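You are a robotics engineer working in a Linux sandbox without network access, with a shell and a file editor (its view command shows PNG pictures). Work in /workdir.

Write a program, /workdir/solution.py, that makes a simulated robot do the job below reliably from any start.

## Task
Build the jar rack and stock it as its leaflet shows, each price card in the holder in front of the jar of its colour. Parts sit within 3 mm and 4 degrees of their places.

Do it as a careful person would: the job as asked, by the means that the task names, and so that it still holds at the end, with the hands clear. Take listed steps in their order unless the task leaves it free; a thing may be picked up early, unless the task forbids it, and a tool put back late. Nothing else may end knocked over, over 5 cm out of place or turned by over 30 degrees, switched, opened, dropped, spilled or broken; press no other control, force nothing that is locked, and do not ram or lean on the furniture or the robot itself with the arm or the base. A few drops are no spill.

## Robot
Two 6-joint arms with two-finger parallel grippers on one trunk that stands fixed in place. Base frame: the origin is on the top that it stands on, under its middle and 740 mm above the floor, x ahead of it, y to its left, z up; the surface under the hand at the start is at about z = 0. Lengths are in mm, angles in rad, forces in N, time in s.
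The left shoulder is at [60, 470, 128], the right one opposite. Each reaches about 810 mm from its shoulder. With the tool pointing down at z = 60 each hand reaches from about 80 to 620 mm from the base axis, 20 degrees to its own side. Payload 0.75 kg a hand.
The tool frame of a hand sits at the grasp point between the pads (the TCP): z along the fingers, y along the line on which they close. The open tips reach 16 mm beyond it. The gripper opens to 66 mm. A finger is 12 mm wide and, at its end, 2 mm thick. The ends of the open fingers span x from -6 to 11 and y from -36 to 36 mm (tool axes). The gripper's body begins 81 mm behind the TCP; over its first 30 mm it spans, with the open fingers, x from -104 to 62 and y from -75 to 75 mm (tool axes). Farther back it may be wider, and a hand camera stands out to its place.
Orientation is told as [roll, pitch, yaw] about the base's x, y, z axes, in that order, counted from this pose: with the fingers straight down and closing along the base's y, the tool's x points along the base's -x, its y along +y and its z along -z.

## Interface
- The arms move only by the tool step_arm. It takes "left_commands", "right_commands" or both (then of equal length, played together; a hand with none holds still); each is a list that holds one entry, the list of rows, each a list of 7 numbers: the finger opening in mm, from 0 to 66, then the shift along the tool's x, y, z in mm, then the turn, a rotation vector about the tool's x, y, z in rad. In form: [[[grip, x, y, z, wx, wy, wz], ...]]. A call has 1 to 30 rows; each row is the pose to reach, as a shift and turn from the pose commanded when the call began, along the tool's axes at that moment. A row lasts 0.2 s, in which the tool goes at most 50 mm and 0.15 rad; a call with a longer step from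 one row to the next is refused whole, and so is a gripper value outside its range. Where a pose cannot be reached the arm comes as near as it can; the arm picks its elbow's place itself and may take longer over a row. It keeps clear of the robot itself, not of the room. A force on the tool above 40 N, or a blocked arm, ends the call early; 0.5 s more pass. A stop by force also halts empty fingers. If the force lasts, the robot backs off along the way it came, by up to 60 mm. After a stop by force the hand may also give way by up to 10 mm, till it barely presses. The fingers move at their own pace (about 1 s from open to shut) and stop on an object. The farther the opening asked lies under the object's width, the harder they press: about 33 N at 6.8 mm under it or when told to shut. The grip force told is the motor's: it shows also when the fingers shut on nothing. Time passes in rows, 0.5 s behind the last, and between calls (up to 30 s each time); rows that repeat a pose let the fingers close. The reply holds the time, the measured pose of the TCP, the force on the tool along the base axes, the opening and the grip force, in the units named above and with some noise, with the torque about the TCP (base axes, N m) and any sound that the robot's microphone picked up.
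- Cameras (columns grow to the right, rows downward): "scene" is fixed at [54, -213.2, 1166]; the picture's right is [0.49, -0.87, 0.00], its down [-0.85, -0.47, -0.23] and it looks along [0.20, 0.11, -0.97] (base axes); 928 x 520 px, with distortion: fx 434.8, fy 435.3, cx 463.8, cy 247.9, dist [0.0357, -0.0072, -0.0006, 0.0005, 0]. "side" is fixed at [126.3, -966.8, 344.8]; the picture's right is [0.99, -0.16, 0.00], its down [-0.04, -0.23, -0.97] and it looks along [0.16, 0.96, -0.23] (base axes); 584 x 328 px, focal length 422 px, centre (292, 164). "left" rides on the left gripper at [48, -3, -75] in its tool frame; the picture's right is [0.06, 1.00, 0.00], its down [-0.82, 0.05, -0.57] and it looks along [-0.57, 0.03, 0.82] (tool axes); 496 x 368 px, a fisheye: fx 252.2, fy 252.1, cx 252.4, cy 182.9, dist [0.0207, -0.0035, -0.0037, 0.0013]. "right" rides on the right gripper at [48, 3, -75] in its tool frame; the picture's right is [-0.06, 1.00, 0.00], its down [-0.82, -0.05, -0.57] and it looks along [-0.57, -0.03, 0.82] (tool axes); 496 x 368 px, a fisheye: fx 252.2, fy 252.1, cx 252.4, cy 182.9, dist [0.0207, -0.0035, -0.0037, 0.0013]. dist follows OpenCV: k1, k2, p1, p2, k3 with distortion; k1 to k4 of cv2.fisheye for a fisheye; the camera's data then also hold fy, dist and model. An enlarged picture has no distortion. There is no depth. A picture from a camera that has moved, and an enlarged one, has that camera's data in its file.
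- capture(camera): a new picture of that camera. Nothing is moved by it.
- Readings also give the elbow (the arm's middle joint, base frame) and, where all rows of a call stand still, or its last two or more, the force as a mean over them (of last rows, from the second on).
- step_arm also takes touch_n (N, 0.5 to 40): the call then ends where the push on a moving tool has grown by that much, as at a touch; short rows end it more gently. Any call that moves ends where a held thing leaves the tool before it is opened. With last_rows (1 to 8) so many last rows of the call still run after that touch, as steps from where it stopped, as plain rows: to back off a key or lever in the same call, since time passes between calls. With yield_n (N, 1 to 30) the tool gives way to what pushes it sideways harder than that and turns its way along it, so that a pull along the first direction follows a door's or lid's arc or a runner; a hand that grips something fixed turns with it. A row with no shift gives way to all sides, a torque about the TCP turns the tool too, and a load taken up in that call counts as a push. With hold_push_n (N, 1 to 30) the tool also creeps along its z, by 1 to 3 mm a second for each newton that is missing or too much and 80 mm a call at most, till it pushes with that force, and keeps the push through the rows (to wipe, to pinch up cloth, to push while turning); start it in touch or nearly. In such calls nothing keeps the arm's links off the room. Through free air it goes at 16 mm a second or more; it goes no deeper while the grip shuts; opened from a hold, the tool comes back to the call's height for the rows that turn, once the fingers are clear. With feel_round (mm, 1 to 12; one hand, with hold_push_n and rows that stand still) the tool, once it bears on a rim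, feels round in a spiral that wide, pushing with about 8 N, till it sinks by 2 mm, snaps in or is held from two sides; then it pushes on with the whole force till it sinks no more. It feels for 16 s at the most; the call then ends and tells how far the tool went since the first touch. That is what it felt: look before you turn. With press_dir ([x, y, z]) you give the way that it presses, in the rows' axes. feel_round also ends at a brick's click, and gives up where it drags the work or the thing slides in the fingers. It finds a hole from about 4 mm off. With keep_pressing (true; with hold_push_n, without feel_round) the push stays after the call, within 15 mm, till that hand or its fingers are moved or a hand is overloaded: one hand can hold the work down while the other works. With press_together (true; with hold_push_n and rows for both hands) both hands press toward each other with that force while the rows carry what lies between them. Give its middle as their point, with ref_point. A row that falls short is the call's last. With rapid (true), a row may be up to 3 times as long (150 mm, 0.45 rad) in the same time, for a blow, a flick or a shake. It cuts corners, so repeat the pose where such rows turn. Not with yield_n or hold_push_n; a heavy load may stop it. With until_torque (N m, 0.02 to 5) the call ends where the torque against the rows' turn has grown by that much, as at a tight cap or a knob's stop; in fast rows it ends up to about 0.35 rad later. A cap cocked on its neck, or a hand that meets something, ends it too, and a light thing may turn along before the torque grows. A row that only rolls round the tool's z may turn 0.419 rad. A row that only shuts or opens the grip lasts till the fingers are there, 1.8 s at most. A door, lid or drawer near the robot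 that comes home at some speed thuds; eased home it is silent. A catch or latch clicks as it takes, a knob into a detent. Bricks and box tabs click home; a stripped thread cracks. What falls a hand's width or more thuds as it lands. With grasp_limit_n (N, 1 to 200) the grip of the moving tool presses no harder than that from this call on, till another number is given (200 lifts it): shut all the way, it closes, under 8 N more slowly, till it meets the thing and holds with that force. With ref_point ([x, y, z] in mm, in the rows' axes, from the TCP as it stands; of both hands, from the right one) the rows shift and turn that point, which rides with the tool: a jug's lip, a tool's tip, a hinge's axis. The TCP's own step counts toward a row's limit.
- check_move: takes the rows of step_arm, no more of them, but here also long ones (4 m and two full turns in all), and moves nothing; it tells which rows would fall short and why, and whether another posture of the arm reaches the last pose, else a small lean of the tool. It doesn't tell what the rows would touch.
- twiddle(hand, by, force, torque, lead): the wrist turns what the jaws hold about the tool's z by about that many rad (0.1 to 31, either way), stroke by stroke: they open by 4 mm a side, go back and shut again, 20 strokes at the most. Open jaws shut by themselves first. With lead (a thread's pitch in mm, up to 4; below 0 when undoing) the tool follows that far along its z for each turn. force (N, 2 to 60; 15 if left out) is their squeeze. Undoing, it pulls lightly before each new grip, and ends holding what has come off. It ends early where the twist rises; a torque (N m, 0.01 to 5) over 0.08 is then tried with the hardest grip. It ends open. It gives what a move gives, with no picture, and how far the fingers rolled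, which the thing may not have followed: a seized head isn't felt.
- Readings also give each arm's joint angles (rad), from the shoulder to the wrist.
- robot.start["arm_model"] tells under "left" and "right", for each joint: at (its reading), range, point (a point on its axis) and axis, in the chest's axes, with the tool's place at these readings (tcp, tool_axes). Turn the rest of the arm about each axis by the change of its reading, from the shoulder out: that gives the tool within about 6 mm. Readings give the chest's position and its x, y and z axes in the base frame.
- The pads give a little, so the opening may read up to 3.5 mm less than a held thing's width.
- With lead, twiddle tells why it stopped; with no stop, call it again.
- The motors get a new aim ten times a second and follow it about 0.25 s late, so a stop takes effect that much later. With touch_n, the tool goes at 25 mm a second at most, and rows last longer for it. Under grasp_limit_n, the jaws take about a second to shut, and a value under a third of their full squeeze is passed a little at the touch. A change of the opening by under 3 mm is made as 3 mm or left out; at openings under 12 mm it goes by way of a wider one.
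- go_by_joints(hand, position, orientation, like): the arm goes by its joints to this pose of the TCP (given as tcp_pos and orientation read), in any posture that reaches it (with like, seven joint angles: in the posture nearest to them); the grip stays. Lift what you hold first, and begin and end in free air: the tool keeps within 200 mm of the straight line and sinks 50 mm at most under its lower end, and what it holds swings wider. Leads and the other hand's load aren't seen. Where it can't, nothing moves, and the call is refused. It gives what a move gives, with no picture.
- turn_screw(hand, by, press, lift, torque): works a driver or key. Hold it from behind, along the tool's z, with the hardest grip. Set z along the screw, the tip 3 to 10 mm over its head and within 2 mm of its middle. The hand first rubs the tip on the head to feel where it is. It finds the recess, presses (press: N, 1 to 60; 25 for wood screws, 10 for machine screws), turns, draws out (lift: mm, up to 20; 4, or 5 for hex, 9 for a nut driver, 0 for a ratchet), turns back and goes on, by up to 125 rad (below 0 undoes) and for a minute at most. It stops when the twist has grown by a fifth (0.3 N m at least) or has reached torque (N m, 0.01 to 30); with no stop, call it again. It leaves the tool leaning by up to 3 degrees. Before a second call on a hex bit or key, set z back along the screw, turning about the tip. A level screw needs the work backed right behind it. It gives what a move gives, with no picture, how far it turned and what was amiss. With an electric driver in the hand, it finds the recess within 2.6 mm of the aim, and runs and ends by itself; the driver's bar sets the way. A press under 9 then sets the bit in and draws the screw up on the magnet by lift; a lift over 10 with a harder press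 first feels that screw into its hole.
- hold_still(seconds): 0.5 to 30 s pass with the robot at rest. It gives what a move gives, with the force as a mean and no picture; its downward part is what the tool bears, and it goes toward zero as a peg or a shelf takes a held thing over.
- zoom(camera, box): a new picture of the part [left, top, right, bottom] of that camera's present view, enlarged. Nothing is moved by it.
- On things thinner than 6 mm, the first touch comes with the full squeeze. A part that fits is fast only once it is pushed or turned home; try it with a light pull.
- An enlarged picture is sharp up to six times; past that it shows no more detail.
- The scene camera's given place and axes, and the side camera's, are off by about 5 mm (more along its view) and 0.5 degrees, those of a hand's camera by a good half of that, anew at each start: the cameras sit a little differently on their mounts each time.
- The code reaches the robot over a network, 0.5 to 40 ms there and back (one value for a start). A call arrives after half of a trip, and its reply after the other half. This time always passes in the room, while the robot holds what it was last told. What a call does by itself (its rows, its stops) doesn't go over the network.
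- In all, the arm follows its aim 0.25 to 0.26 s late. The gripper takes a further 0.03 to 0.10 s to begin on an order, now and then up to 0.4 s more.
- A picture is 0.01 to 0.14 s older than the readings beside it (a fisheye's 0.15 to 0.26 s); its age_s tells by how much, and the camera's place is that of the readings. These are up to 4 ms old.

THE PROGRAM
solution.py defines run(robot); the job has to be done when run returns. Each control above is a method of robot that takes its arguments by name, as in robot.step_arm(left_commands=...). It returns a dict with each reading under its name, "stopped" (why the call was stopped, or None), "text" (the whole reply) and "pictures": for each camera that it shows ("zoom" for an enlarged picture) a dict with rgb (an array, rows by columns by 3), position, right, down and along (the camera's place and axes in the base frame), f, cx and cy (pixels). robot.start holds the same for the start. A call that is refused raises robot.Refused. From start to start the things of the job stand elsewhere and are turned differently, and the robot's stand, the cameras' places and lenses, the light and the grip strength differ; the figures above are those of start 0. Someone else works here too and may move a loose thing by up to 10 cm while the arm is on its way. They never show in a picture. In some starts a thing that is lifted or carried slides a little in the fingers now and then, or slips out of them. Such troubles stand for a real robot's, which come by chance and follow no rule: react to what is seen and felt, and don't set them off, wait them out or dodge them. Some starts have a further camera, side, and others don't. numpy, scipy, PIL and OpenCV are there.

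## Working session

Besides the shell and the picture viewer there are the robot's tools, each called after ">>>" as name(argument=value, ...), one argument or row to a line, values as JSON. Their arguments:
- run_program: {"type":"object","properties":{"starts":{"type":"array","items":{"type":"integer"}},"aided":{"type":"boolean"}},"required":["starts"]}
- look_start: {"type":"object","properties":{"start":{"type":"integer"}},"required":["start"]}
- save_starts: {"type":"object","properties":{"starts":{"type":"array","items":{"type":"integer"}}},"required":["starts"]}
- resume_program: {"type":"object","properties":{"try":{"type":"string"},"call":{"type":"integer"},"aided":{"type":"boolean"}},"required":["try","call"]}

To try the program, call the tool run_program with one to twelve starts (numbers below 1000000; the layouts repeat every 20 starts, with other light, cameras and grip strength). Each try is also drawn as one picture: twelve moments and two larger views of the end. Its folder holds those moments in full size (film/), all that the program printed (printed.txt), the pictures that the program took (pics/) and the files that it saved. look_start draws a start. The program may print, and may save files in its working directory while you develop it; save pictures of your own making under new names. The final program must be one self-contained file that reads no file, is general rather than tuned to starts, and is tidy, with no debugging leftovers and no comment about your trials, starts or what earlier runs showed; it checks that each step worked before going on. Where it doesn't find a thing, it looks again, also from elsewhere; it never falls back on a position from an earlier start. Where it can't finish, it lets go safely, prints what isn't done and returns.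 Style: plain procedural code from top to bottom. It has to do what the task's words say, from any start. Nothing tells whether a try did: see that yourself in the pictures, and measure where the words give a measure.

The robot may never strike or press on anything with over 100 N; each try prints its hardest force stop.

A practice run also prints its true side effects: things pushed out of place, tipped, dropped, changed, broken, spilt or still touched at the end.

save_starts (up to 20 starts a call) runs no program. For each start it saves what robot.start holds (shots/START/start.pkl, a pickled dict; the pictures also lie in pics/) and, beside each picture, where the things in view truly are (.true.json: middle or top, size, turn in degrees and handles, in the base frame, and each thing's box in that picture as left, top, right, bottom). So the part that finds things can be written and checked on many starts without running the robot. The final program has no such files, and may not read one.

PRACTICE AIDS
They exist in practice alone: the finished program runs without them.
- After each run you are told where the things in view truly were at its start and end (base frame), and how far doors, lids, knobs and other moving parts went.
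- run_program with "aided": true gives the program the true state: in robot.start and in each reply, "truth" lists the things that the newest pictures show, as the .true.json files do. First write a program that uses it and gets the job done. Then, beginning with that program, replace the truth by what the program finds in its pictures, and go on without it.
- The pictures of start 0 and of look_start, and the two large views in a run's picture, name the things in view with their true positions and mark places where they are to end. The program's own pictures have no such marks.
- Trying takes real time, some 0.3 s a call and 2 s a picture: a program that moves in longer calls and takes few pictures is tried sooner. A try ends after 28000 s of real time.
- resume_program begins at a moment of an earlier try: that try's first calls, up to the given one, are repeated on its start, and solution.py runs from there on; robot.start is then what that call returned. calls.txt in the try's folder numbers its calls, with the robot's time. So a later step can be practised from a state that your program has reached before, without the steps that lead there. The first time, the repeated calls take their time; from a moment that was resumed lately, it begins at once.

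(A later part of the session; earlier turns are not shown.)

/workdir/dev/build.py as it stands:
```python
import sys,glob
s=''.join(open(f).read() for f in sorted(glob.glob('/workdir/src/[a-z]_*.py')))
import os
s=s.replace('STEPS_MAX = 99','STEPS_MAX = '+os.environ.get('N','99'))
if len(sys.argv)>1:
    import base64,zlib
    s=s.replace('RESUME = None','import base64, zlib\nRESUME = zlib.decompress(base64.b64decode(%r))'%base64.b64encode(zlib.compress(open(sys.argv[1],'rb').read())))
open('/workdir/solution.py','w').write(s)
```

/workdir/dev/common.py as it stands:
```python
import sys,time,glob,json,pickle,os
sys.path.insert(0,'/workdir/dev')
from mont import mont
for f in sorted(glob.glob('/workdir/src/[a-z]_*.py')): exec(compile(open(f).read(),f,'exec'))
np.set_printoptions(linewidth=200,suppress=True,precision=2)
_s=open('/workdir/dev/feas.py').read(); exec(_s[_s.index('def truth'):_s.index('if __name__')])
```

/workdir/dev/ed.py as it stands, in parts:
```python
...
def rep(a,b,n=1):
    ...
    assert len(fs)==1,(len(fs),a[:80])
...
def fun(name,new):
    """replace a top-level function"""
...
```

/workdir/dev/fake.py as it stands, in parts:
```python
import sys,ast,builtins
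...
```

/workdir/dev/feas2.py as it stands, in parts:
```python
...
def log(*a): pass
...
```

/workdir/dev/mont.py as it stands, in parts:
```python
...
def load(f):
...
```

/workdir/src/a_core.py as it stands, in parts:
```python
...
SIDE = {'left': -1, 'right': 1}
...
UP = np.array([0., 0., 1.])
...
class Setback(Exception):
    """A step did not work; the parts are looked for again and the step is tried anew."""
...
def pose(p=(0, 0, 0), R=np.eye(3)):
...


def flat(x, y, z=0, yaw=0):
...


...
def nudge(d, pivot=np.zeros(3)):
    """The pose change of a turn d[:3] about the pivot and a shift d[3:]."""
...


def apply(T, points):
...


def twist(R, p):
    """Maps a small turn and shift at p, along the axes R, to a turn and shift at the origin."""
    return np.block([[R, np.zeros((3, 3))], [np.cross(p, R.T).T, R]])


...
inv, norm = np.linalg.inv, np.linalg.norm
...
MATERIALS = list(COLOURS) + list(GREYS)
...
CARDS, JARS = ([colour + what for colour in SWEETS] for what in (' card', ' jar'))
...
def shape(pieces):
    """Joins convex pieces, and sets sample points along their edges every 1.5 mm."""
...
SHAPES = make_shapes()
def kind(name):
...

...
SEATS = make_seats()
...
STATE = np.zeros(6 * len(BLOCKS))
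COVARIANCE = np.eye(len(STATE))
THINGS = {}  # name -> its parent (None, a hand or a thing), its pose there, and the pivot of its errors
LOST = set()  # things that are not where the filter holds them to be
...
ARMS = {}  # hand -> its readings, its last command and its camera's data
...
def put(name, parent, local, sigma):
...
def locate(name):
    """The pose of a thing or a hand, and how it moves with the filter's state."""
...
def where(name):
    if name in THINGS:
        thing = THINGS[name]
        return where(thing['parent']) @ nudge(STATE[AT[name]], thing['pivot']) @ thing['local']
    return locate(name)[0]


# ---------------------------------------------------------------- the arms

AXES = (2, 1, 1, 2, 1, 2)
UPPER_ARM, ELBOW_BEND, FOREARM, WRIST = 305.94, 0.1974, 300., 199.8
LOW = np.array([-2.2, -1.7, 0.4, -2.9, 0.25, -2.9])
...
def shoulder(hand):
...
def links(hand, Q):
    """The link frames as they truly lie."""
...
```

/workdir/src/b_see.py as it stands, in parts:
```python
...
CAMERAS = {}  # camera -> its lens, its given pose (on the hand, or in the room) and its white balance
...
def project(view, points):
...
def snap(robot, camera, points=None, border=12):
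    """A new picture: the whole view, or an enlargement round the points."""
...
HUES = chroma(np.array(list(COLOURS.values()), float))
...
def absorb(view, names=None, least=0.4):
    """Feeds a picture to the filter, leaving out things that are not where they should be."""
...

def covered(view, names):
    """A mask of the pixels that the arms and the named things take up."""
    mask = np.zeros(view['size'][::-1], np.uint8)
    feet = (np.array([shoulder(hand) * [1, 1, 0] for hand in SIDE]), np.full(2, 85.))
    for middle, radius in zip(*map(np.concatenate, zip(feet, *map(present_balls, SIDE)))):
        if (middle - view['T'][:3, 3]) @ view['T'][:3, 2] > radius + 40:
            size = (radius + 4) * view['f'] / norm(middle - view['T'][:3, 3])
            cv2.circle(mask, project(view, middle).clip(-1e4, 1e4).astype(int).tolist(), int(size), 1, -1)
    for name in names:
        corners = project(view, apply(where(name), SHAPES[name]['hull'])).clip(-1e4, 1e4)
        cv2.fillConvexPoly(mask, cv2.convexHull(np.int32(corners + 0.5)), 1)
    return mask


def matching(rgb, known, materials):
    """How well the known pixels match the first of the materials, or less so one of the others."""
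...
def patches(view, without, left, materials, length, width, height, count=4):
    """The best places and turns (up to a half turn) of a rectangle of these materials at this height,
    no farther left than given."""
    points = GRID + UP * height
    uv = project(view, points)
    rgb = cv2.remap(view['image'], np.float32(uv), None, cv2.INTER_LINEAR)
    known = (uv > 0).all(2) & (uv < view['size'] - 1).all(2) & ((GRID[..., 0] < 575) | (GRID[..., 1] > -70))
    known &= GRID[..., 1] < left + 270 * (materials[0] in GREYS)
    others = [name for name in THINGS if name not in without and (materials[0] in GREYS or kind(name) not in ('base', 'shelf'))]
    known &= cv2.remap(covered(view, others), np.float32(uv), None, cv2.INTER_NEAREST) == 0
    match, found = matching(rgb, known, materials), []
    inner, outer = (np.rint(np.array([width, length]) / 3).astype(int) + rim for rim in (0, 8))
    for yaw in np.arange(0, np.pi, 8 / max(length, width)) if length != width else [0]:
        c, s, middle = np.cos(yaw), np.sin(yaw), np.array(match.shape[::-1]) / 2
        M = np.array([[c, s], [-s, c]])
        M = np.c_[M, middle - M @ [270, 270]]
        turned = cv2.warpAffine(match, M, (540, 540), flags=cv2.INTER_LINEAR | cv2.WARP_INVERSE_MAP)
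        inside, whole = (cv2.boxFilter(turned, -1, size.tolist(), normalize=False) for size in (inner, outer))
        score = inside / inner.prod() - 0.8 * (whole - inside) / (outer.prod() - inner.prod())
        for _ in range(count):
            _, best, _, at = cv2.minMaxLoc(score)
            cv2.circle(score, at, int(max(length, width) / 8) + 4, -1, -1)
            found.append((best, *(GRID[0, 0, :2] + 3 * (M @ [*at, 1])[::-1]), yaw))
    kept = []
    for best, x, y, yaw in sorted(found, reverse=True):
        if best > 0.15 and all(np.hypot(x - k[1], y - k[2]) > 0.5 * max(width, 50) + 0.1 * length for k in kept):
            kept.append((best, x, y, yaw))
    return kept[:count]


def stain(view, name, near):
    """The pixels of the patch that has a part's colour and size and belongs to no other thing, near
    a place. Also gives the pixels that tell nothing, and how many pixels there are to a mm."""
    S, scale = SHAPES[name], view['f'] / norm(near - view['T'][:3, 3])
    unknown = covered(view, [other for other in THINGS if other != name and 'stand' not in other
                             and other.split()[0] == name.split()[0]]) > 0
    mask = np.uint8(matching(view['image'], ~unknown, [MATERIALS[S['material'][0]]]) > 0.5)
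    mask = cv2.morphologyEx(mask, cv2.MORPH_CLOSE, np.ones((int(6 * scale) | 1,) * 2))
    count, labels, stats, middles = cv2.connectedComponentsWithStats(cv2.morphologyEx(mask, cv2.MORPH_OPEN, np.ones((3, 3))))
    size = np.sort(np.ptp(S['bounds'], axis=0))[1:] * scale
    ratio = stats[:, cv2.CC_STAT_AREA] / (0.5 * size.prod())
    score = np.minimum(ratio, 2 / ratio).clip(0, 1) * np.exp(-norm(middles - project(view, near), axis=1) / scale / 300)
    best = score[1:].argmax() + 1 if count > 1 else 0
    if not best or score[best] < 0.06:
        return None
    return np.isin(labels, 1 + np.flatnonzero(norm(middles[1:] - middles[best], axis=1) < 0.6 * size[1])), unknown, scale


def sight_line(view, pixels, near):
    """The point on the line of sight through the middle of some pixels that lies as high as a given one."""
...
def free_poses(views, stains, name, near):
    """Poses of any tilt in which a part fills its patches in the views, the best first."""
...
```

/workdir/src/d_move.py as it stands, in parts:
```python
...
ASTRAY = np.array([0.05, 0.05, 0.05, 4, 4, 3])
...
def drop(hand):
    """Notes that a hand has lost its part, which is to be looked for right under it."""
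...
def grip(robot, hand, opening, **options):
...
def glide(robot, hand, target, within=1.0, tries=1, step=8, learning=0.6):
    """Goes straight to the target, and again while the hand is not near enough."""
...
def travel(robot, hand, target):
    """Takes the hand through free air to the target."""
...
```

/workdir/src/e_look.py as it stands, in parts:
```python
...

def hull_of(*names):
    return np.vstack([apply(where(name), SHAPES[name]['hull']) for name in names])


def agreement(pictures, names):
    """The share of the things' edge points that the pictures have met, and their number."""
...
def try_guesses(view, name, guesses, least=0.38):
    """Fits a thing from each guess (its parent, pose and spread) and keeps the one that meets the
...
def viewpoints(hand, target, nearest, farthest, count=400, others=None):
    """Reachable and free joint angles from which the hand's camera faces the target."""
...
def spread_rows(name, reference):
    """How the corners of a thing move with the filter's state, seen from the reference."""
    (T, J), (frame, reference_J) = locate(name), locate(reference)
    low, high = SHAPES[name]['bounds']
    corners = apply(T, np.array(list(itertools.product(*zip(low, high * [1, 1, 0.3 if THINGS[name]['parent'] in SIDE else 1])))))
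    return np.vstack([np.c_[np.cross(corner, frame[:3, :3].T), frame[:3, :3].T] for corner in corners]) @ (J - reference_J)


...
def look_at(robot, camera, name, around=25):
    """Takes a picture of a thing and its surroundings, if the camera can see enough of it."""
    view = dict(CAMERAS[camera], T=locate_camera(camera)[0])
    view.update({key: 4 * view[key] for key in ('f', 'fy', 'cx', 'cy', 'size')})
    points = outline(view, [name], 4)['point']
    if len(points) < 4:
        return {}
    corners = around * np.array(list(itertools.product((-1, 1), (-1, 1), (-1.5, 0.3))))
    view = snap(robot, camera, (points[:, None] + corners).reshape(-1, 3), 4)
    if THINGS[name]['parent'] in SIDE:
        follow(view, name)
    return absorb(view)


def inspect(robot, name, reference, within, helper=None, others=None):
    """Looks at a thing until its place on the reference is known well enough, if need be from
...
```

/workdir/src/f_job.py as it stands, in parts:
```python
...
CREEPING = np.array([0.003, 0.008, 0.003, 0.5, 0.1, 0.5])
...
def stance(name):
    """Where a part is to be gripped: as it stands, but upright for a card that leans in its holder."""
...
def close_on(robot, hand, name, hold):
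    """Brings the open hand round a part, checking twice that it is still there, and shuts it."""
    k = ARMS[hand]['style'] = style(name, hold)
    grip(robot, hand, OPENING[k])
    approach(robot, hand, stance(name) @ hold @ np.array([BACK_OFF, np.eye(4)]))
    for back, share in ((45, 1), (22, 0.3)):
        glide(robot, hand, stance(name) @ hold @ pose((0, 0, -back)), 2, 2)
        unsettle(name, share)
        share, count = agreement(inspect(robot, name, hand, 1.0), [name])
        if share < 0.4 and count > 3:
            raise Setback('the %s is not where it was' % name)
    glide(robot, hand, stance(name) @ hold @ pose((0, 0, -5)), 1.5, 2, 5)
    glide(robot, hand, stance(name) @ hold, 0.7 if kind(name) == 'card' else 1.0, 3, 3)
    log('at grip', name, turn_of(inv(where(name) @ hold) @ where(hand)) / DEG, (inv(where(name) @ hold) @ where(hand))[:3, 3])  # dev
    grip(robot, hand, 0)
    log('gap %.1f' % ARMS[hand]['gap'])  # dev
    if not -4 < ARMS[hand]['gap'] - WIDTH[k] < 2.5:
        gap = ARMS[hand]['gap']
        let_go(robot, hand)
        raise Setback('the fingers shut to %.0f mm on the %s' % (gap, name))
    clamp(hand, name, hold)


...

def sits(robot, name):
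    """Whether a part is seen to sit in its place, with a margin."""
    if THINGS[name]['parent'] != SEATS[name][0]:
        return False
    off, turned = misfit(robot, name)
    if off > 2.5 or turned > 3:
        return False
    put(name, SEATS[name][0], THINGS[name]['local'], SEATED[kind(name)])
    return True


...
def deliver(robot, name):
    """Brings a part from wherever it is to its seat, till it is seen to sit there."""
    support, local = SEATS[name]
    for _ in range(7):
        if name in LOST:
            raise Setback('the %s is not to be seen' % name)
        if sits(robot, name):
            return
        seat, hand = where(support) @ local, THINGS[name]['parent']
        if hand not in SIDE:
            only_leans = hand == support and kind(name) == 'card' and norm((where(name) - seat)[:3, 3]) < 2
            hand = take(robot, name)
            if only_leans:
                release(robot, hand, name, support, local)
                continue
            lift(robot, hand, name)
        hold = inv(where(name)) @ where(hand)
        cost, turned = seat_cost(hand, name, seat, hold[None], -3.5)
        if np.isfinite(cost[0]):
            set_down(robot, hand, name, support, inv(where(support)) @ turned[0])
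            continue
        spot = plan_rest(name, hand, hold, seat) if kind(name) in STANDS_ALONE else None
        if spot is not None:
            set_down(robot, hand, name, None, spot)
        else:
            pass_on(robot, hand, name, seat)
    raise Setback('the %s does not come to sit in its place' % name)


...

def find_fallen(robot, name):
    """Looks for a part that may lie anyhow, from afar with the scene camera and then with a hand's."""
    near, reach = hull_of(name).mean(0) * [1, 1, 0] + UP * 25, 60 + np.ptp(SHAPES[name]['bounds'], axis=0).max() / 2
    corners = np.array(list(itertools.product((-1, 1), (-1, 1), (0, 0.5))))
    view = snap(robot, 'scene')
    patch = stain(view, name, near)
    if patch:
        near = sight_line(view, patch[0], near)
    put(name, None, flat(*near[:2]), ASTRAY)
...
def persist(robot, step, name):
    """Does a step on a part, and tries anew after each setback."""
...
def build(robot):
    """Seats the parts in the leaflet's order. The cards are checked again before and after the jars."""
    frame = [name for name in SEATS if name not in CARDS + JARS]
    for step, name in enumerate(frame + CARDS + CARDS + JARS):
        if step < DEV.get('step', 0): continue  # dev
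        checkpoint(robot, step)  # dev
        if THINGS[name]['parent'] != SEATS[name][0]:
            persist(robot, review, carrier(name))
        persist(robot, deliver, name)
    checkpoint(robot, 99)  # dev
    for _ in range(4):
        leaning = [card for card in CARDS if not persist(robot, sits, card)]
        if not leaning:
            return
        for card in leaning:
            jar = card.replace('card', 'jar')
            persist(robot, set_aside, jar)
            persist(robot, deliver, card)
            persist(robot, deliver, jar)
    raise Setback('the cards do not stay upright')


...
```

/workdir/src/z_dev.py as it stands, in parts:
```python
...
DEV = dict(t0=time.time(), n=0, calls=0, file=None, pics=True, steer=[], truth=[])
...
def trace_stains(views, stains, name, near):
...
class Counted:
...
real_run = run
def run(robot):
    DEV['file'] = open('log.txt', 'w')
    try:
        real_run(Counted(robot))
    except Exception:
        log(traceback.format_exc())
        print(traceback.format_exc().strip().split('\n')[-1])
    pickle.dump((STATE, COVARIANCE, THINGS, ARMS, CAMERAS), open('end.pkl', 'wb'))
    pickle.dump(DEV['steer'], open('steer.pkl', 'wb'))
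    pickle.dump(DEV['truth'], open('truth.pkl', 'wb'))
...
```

View /workdir/runs/028_start24/film.png

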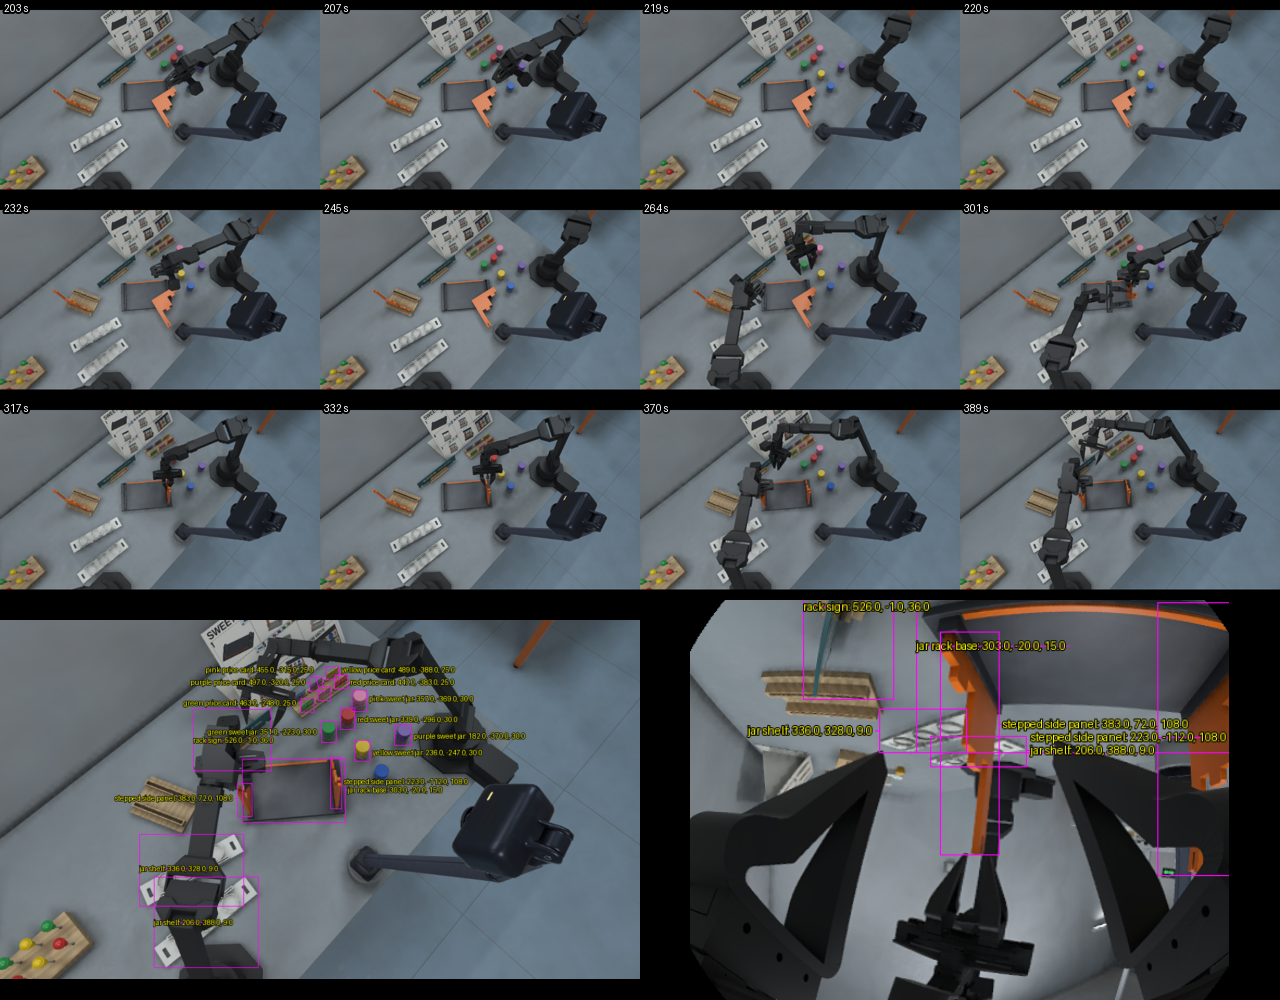

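```bash
cd /workdir/dev; cat rp.py; cat > tf.py <<'E'
from rp import *
import time
f=sys.argv[1]
a=pickle.load(open('/workdir/runs/'+f,'rb'))
STATE[:],COVARIANCE[:]=a[0],a[1]; THINGS.update(a[2]); ARMS.update(a[3]); CAMERAS.update(a[4])
views,name,near=a[5:8]
print('near',near)
stains=[stain(v,name,near) for v in views]
t=time.time()
poses=free_poses(*zip(*[p for p in zip(views,stains) if p[1]]),name,near)
print(time.time()-t)
ims=[]
for v,s in zip(views,stains):
    im=np.ascontiguousarray(np.clip(v['image'][:,:,::-1]*1.3,0,255).astype('uint8'))
    if s: 
        cs,_=cv2.findContours(np.uint8(s[0]),cv2.RETR_LIST,cv2.CHAIN_APPROX_NONE); cv2.drawContours(im,cs,-1,(255,0,255),1)
    for T,c in zip(poses[:3],((0,255,0),(255,255,0),(0,255,255))):
        for u in project(v,apply(T,SHAPES[name]['point'][::4])): cv2.circle(im,u.astype(int).tolist(),1,c,-1)
    ims.append(cv2.resize(im,None,fx=480/im.shape[0],fy=480/im.shape[0]))
for T in poses: print(T[:3,3],T[:3,2],T[:3,0])
cv2.imwrite('/workdir/pics/a.png',np.hstack(ims))
E
python3 tf.py 028_start24/f0113.pkl
```

```text
from common import *
def log(*a): print(*a)
def trace(*a): pass
def dump(*a): pass
def load_pic(run,i):
    f=glob.glob(f'/workdir/runs/{run}/pics/%03d_*.png'%i)[0]; p=json.load(open(f[:-3]+'json')) if os.path.exists(f[:-3]+'json') else {}
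    return p,cv2.imread(f)[:,:,::-1]
def load_state(f):
    a=pickle.load(open('/workdir/runs/'+f,'rb')); STATE[:],COVARIANCE[:]=a[:2]
    for d,s in zip((THINGS,ARMS,CAMERAS),a[2:5]): d.clear(); d.update(s)
    return a
def overlay(view,z=1,crop=False):
    im=view['image'][:,:,::-1]; im=np.ascontiguousarray(np.clip(im*(240/max(120,np.percentile(im,99.5))),0,255).astype('uint8'))
    im=cv2.resize(im,None,fx=z,fy=z,interpolation=cv2.INTER_CUBIC)
    if 'edges' in view:
        U=(view['edges']['uv']+.5)*z-.5
        for u,m in zip(U,view['met']): cv2.circle(im,np.round(u).astype(int).tolist(),1,(0,255,0) if m>0.3 else (0,0,255),-1)
        if crop and len(U):
            a=(U.min(0)-25).clip(0).astype(int); b=(U.max(0)+25).astype(int); im=im[a[1]:b[1],a[0]:b[0]]
    return im
_PF={}
def pic_files(run):
    if run not in _PF:
        calls=[int(l.split()[0]) for l in open(f'/workdir/runs/{run}/calls.txt') if l.split() and l.split()[-1] in('zoom','capture')]
        fs=[f for f in sorted(glob.glob(f'/workdir/runs/{run}/pics/*.png'),key=lambda f:int(os.path.basename(f).split('_')[0])) if not os.path.basename(f).startswith('000')]
        assert len(calls)==len(fs),(len(calls),len(fs))
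        _PF[run]=dict(zip(calls,fs))
    return _PF[run]
def pic_log(run):
    return [(int(l.split()[3]),l.split()[4],float(l.split()[5][1:]),l) for l in open(f'/workdir/runs/{run}/log.txt') if l.split()[2:3]==['pic']]
def get_view(run,n,camera):
    a=load_state(f'{run}/s%03d.pkl'%n); f=pic_files(run)[a[6]]
    p=json.load(open(f[:-3]+'json')); p['rgb']=cv2.imread(f)[:,:,::-1]
    return make_view(camera,p)
near [234.56 -73.71  25.  ]
1.477524995803833
[ 224.33 -118.48  163.65] [ 0.7   0.67 -0.26] [-0.72  0.63 -0.3 ]
[ 224.87 -136.03  200.54] [0.53 0.8  0.27] [ 0.82 -0.56  0.07]
[ 218.03 -141.68  183.67] [0.37 0.79 0.49] [ 0.82 -0.53  0.22]
[284.71 -17.05 233.69] [-0.07 -0.45 -0.89] [ 0.8  -0.57  0.22]
[301.67  -3.55 199.78] [-0.15 -0.71 -0.69] [ 0.72 -0.56  0.41]
[ 213.4  -132.75  176.9 ] [ 0.32  0.92 -0.21] [-0.67  0.38  0.64]
```

View /workdir/pics/a.png

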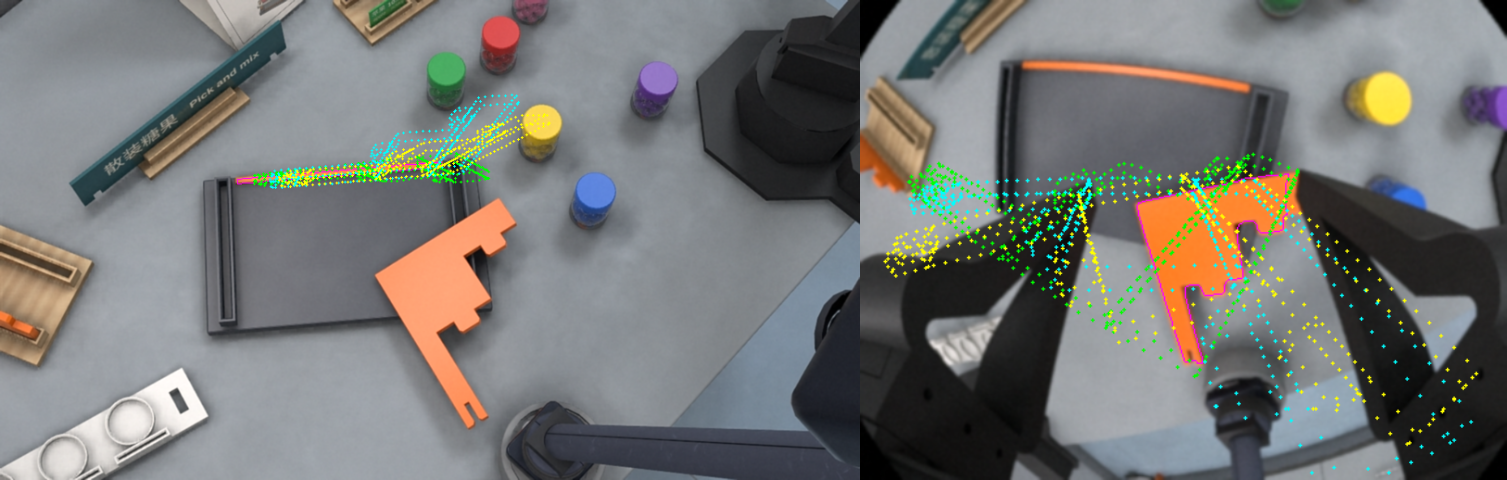

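```bash
cd /workdir; cat dev/ed.py; cat > /tmp/x.py <<'E'
from ed import *
rep('''def covered(view, names):
    """A mask of the pixels that the arms and the named things take up."""''','''def covered(view, hulls):
    """A mask of the pixels that the arms and the convex hulls of some sets of points take up."""''')
rep('''    for name in names:
        corners = project(view, apply(where(name), SHAPES[name]['hull'])).clip(-1e4, 1e4)
        cv2.fillConvexPoly(mask, cv2.convexHull(np.int32(corners + 0.5)), 1)
''','''    for hull in hulls:
        cv2.fillConvexPoly(mask, cv2.convexHull(np.int32(project(view, hull).clip(-1e4, 1e4) + 0.5)), 1)
''')
rep("covered(view, others), np.float32(uv)","covered(view, map(hull_of, others)), np.float32(uv)")
rep('''    unknown = covered(view, [other for other in THINGS if other != name and 'stand' not in other
                             and other.split()[0] == name.split()[0]]) > 0
    mask = np.uint8(matching(view['image'], ~unknown, [MATERIALS[S['material'][0]]]) > 0.5)
''','''    material = S['material'][0]
    alike = [apply(where(other), corners(low - 2, high + 2)) for other in THINGS if other != name
             for low, high, its in zip(*map(SHAPES[other].get, ('low', 'high', 'material'))) if its == material]
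    unknown = covered(view, alike) > 0
    mask = np.uint8(matching(view['image'], ~unknown, [MATERIALS[material]]) > (0.05 if material < len(HUES) else 0.5))
''')
rep('''def twist(R, p):''','''def corners(low, high):
    return np.array(list(itertools.product(*zip(low, high))))


def twist(R, p):''')
rep('''def hull_of(*names):
    return np.vstack([apply(where(name), SHAPES[name]['hull']) for name in names])


''','')
rep('''    return locate(name)[0]

''','''    return locate(name)[0]


def hull_of(*names):
    return np.vstack([apply(where(name), SHAPES[name]['hull']) for name in names])

''')
rep('''    corners = apply(T, np.array(list(itertools.product(*zip(low, high * [1, 1, 0.3 if THINGS[name]['parent'] in SIDE else 1])))))
    return np.vstack([np.c_[np.cross(corner, frame[:3, :3].T), frame[:3, :3].T] for corner in corners]) @ (J - reference_J)''',
'''    points = apply(T, corners(low, high * [1, 1, 0.3 if THINGS[name]['parent'] in SIDE else 1]))
    return np.vstack([np.c_[np.cross(point, frame[:3, :3].T), frame[:3, :3].T] for point in points]) @ (J - reference_J)''')
rep('''    corners = around * np.array(list(itertools.product((-1, 1), (-1, 1), (-1.5, 0.3))))
    view = snap(robot, camera, (points[:, None] + corners).reshape(-1, 3), 4)''',
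'''    view = snap(robot, camera, (points[:, None] + around * corners((-1, -1, -1.5), (1, 1, 0.3))).reshape(-1, 3), 4)''')
fun('find_fallen','''def twin(name, T, last):
    """Of the poses in which a sign or a card has the same outline, the one whose foot has moved least."""
    halves = {'sign': [UP], 'card': np.eye(3)}.get(kind(name), [])
    middle, foot = SHAPES[name]['bounds'].mean(0), SHAPES[name]['bounds'] * [1, 0, 0]
    twins = [T] + [T @ nudge(np.r_[np.pi * axis, 0, 0, 0], middle) for axis in halves]
    return min(twins, key=lambda T: norm(apply(T, foot) - apply(last, foot)) - 30 * T[2, 2])


def find_fallen(robot, name):
    """Looks for a part that may lie anyhow, from afar with the scene camera and then with a hand's."""
    last, reach = where(name), 60 + np.ptp(SHAPES[name]['bounds'], axis=0).max() / 2
    near, around = hull_of(name).mean(0) * [1, 1, 0] + UP * 25, reach * corners((-1, -1, 0), (1, 1, 0.5))
    view = snap(robot, 'scene')
    patch = stain(view, name, near)
    if patch:
        near = sight_line(view, patch[0], near)
    views = [snap(robot, 'scene', near + around)]
    hand = min(SIDE, key=lambda hand: norm(near - shoulder(hand)))
    Q = viewpoints(hand, near, 130 + reach, 200 + reach, 1500)
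    sights = (links(hand, Q)[:, 5] @ CAMERAS[hand]['mount'])[:, :3, 3] - near
    sights /= norm(sights, axis=1)[:, None]
    overhead = views[0]['T'][:3, 3] - near
    grip(robot, hand, 66)
    travel(robot, hand, links(hand, Q[(np.abs(sights @ overhead / norm(overhead) - 0.8) - sights[:, 2]).argmin()])[0, 5])
    views.append(snap(robot, hand, near + around))
    put(name, None, flat(0, 0, -500), ASTRAY)
    absorb(views[1])
    stains = [stain(view, name, near) for view in views]
    trace_stains(views, stains, name, near)  # dev
    if stains[1]:
        poses = free_poses(*zip(*[pair for pair in zip(views, stains) if pair[1]]), name, near)
        if try_guesses(views[1], name, [(None, T, ASTRAY) for T in poses], 0.45):
            put(name, None, twin(name, where(name), last), ASTRAY)
            if agreement(inspect(robot, name, None, 1.5, hand), [name])[0] > 0.45:
                return True
    put(name, None, last, ASTRAY)
    return False
''')
rep('''    log('at grip', name,''','''    if k != kind(name):
        glide(robot, hand, stance(name) @ hold @ pose((0, 0, 3.5)), 0, 1, 3, 0)
    log('at grip', name,''')
rep('''def sits(robot, name):
    """Whether a part is seen to sit in its place, with a margin."""''','''def sits(robot, name, degrees=2.9):
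    """Whether a part is seen to sit in its place, with a margin."""''')
rep("if off > 2.5 or turned > 3:","if off > 2.5 or turned > degrees:")
rep('''    for _ in range(7):
        if name in LOST:
            raise Setback('the %s is not to be seen' % name)
        if sits(robot, name):''','''    for degrees in (2, 2, 2, 2.3, 2.6, 3, 3, 3):
        if name in LOST:
            raise Setback('the %s is not to be seen' % name)
        if sits(robot, name, degrees if name in CARDS else 3):''')
rep('''        leaning = [card for card in CARDS if not persist(robot, sits, card)]
        if not leaning:
            return
        for card in leaning:
            jar = card.replace('card', 'jar')
            persist(robot, set_aside, jar)
            persist(robot, deliver, card)
            persist(robot, deliver, jar)
    raise Setback('the cards do not stay upright')''','''        amiss = [name for name in ['sign'] + JARS + CARDS if not persist(robot, sits, name)]
        if not amiss:
            return
        for name in amiss:
            if name in CARDS:
                persist(robot, set_aside, name.replace('card', 'jar'))
                persist(robot, deliver, name)
            persist(robot, deliver, name.replace('card', 'jar'))
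    raise Setback('the %s does not stay in its place' % amiss[0])''')
rep('''STEPS_MAX = 99
''','''real_check_load = check_load


def check_load(hand, name, drift=CREEPING):
    seen = DEV.setdefault('loads', {})
    seen[name] = seen.get(name, 0) + 1
    if DEV['drops'].get(name) == seen[name]:
        log('SCRIPTED DROP', name, seen[name], where(name)[:3, 3])
        grip(DEV['robot'], hand, min(66, ARMS[hand]['gap'] + 12))
        if kind(name) != 'card':
            grip(DEV['robot'], hand, ARMS[hand]['opening'])
        drop(hand)
    real_check_load(hand, name, drift)


DROPS = None
STEPS_MAX = 99
''')
rep('''    try:
        real_run(Counted(robot))''','''    DEV['robot'], DEV['drops'] = Counted(robot), DROPS if isinstance(DROPS, dict) else {}
    if isinstance(DROPS, list):
        r = np.random.default_rng(int(abs(np.sum(robot.start['left_tcp_pos'])) * 10))
        DEV['drops'] = {str(r.choice([n for n in SEATS if kind(n) in group])): int(r.integers(1, 4)) for group in DROPS}
        log('DROPS', DEV['drops'])
    try:
        real_run(DEV['robot'])''')
E
PYTHONPATH=dev python3 /tmp/x.py; python3 - <<'E'
s=open('/workdir/dev/build.py').read()
s=s.replace("if len(sys.argv)>1:","s=s.replace('DROPS = None','DROPS = '+os.environ.get('DROPS','None'))\nif len(sys.argv)>1:")
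open('/workdir/dev/build.py','w').write(s)
E
python3 dev/build.py; python3 dev/fake.py; cd dev; python3 tf.py 028_start24/f0113.pkl; cat feas2.py
```

```text
import glob
def rep(a,b,n=1):
    fs=[f for f in glob.glob('/workdir/src/*.py') if a in open(f).read()]
    assert len(fs)==1,(len(fs),a[:80])
    s=open(fs[0]).read(); assert n==0 or s.count(a)==n,(s.count(a),a[:80])
    open(fs[0],'w').write(s.replace(a,b))
def fun(name,new):
    """replace a top-level function"""
    import re
    for f in glob.glob('/workdir/src/[a-y]_*.py'):
        s=open(f).read(); m=re.search(r'^def %s\(.*?(?=^\S|\Z)'%name,s.replace('\n\n\n','\n\n\n'),re.S|re.M) if ('\ndef %s('%name) in s else None
        if m:
            i=s.index('\ndef %s('%name)+1; j=s.find('\n\n\n',i); j=len(s)-1 if j<0 else j
            open(f,'w').write(s[:i]+new.strip('\n')+s[j:] if new else s[:i-2]+s[j+1:]); return
    raise KeyError(name)
unused local stains in trace_stains
unused local head in trace_move
unused local reply in checkpoint
unused local robot in resume
unused top {'os'}
near [234.56 -73.71  25.  ]
1.4110994338989258
[235.38 -82.16  31.16] [-0.96  0.26  0.08] [0.12 0.13 0.98]
[185.4    3.42  42.02] [-0.36 -0.93 -0.1 ] [-0.04  0.12 -0.99]
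[184.95   2.77  34.31] [-0.25 -0.89  0.38] [-0.32 -0.3  -0.9 ]
[204.38   0.06  41.3 ] [ 0.32 -0.95  0.02] [-0.58 -0.18  0.8 ]
[248.93 -73.13  20.97] [-0.62  0.79  0.03] [-0.23 -0.14 -0.96]
[189.56  -1.84  20.12] [ 0.59 -0.8   0.1 ] [0.19 0.26 0.95]
from common import *
def log(*a): pass
for s in (map(int,sys.argv[1:]) if len(sys.argv)>1 else range(20)):
    t0=time.time()
    st=pickle.load(open(f'/workdir/shots/{s}/start.pkl','rb')); begin(st); STATE[:]=0
    tr=truth(s)
    for n,T in tr.items(): put(n,None,T,[1]*6)
    if 'fence' in globals(): fence()
    line=''
    for n,(sup,local) in SEATS.items():
        if n not in THINGS: put(n,sup,local,[1]*6); line+=' %s?'%n[:3]; continue
        seat=where(sup)@local
        cost,hand,hold=plan_take(n,where(n),seat)
        tag=''
        if np.isfinite(cost):
            c,_=seat_cost(hand,n,seat,hold[None],-3.5)
            if not np.isfinite(c[0]):
                if kind(n) in STANDS_ALONE: tag='R' if plan_rest(n,hand,hold,seat) is not None else 'R!'
                else: tag='P'
        line+=' %s%s%.0f%s'%(kind(n)[:2],hand[0].upper() if hand else '-',cost,tag.lower())
        put(n,sup,local,[1]*6)
    print(s,line,'%.0fs'%(time.time()-t0),flush=True)
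```

```bash
cd /workdir/dev; sed -i 's/plan_take(n,where(n),seat)/plan_take(n,where(n),seat,*GRIPS[kind(n)])/' feas2.py; export OMP_NUM_THREADS=1; (python3 feas2.py 0 1 2 3 4 5 6 7 8 9 > /tmp/f1 2>&1 &  python3 feas2.py 10 11 12 13 14 15 16 17 18 19 > /tmp/f2 2>&1; wait); cat /tmp/f1 /tmp/f2; cd ..; DROPS="[['panel'],['shelf'],['sign'],['jar']]" python3 dev/build.py
```

```text
0  paL0 paL1 shL2 shL1 siR10p caR15p caR14p caR12p caR10p caR10p caR10p jaR7r jaR7r blu? jaR7r jaR7r jaR7r 26s
1  paL1 paL1 shL2 shL8r siR1 caR3 caR3 caR3 caR1 caR1 caR1 jaR1 jaR1 blu? jaR1 jaR1 jaR1 13s
2  paL2 paL1 shL1 shL2 siR1 caR3 caR3 caR3 caR2 caR2 caR2 jaR1 jaR1 blu? jaR2 jaR2 jaR2 12s
3  paL2 paL1 shL8r shL8r siR0 caR3 caR3 caR3 caR1 caR1 caR1 jaR0 jaR1 blu? jaR0 jaR1 jaR1 16s
4  paL7p paL3 shL11r shL2 siL10p caR3 caR3 caR8 caR1 caR1 caR1 jaR0 jaR2 blu? jaR0 jaR1 jaR3 13s
5  paL7p paL0 shL11r shL1 siR8 caR3 caR4 caR9 caR1 caR1 caR2 jaR0 jaR2 blu? jaR0 jaR3 jaR7r 17s
6  paL3 paL7p shL3 shL3 siR0 caR3 caR3 caR3 caR1 caR1 caR1 jaR0 jaR1 blu? jaR0 jaR1 jaR1 14s
7  paL8p paL1 shL2 shL2 siR4 caR3 caR3 caR4 caR1 caR1 caR1 jaR0 jaR1 blu? jaR0 jaR1 jaR3 13s
8  paL1 paL8 shL3 shL1 siR1 caR5 caR4 caR3 caR2 caR1 caR1 jaR4 jaR1 blu? jaR4 jaR2 jaR1 12s
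9  paL8p paL1 shL1 shL2 siR0 caR3 caR3 caR3 caR1 caR1 caR1 jaR3 jaR1 blu? jaR0 jaR1 jaR2 13s
10  paL7p paL0 shL1 shL2 siR3 caR3 caR3 caR5 caR1 caR1 caR1 jaR0 jaR1 blu? jaR0 jaR1 jaR3 13s
11  paL8p paL8p shR1 shL8r siL8p caR3 caR3 caR3 caR1 caR1 caR1 jaR0 jaR1 blu? jaR0 jaR1 jaR1 16s
12  paR3 paL1 shR2 shR4 siR0 caR3 caR3 caR3 caR1 caR1 caR1 jaR0 jaR1 blu? jaR0 jaR1 jaR1 13s
13  paL0 paL8p shL1 shL12r siR3 caR10 caR5 caR3 caR1 caR1 caR1 jaR3 jaR1 blu? jaR1 jaR1 jaR1 12s
14  paL1 paL9p shL1 shL3 siR3 caR8 caR4 caR3 caR1 caR1 caR1 jaR2 jaR1 blu? jaR1 jaR1 jaR1 12s
15  paL10p paL9p shL8r shL8r siR4 caR3 caR3 caR3 caR1 caR1 caR1 jaR0 jaR1 blu? jaR0 jaR1 jaR1 16s
16  paL1 paL1 shL1 shL3 siR3 caR4 caR3 caR3 caR1 caR1 caR1 jaR1 jaR1 blu? jaR2 jaR2 jaR1 12s
17  paL1 paL1 shL1 shL4 siR3 caR5 caR3 caR3 caR2 caR1 caR1 jaR4 jaR1 blu? jaR3 jaR2 jaR1 11s
18  paL8p paL0 shL9 shL1 siR3 caR3 caR3 caR4 caR1 caR1 caR1 jaR0 jaR1 blu? jaR0 jaR1 jaR2 13s
19  paL8p paL1 shR2 shR3 siR0 caR3 caR3 caR3 caR1 caR1 caR1 jaR0 jaR1 blu? jaR0 jaR1 jaR1 15s
```

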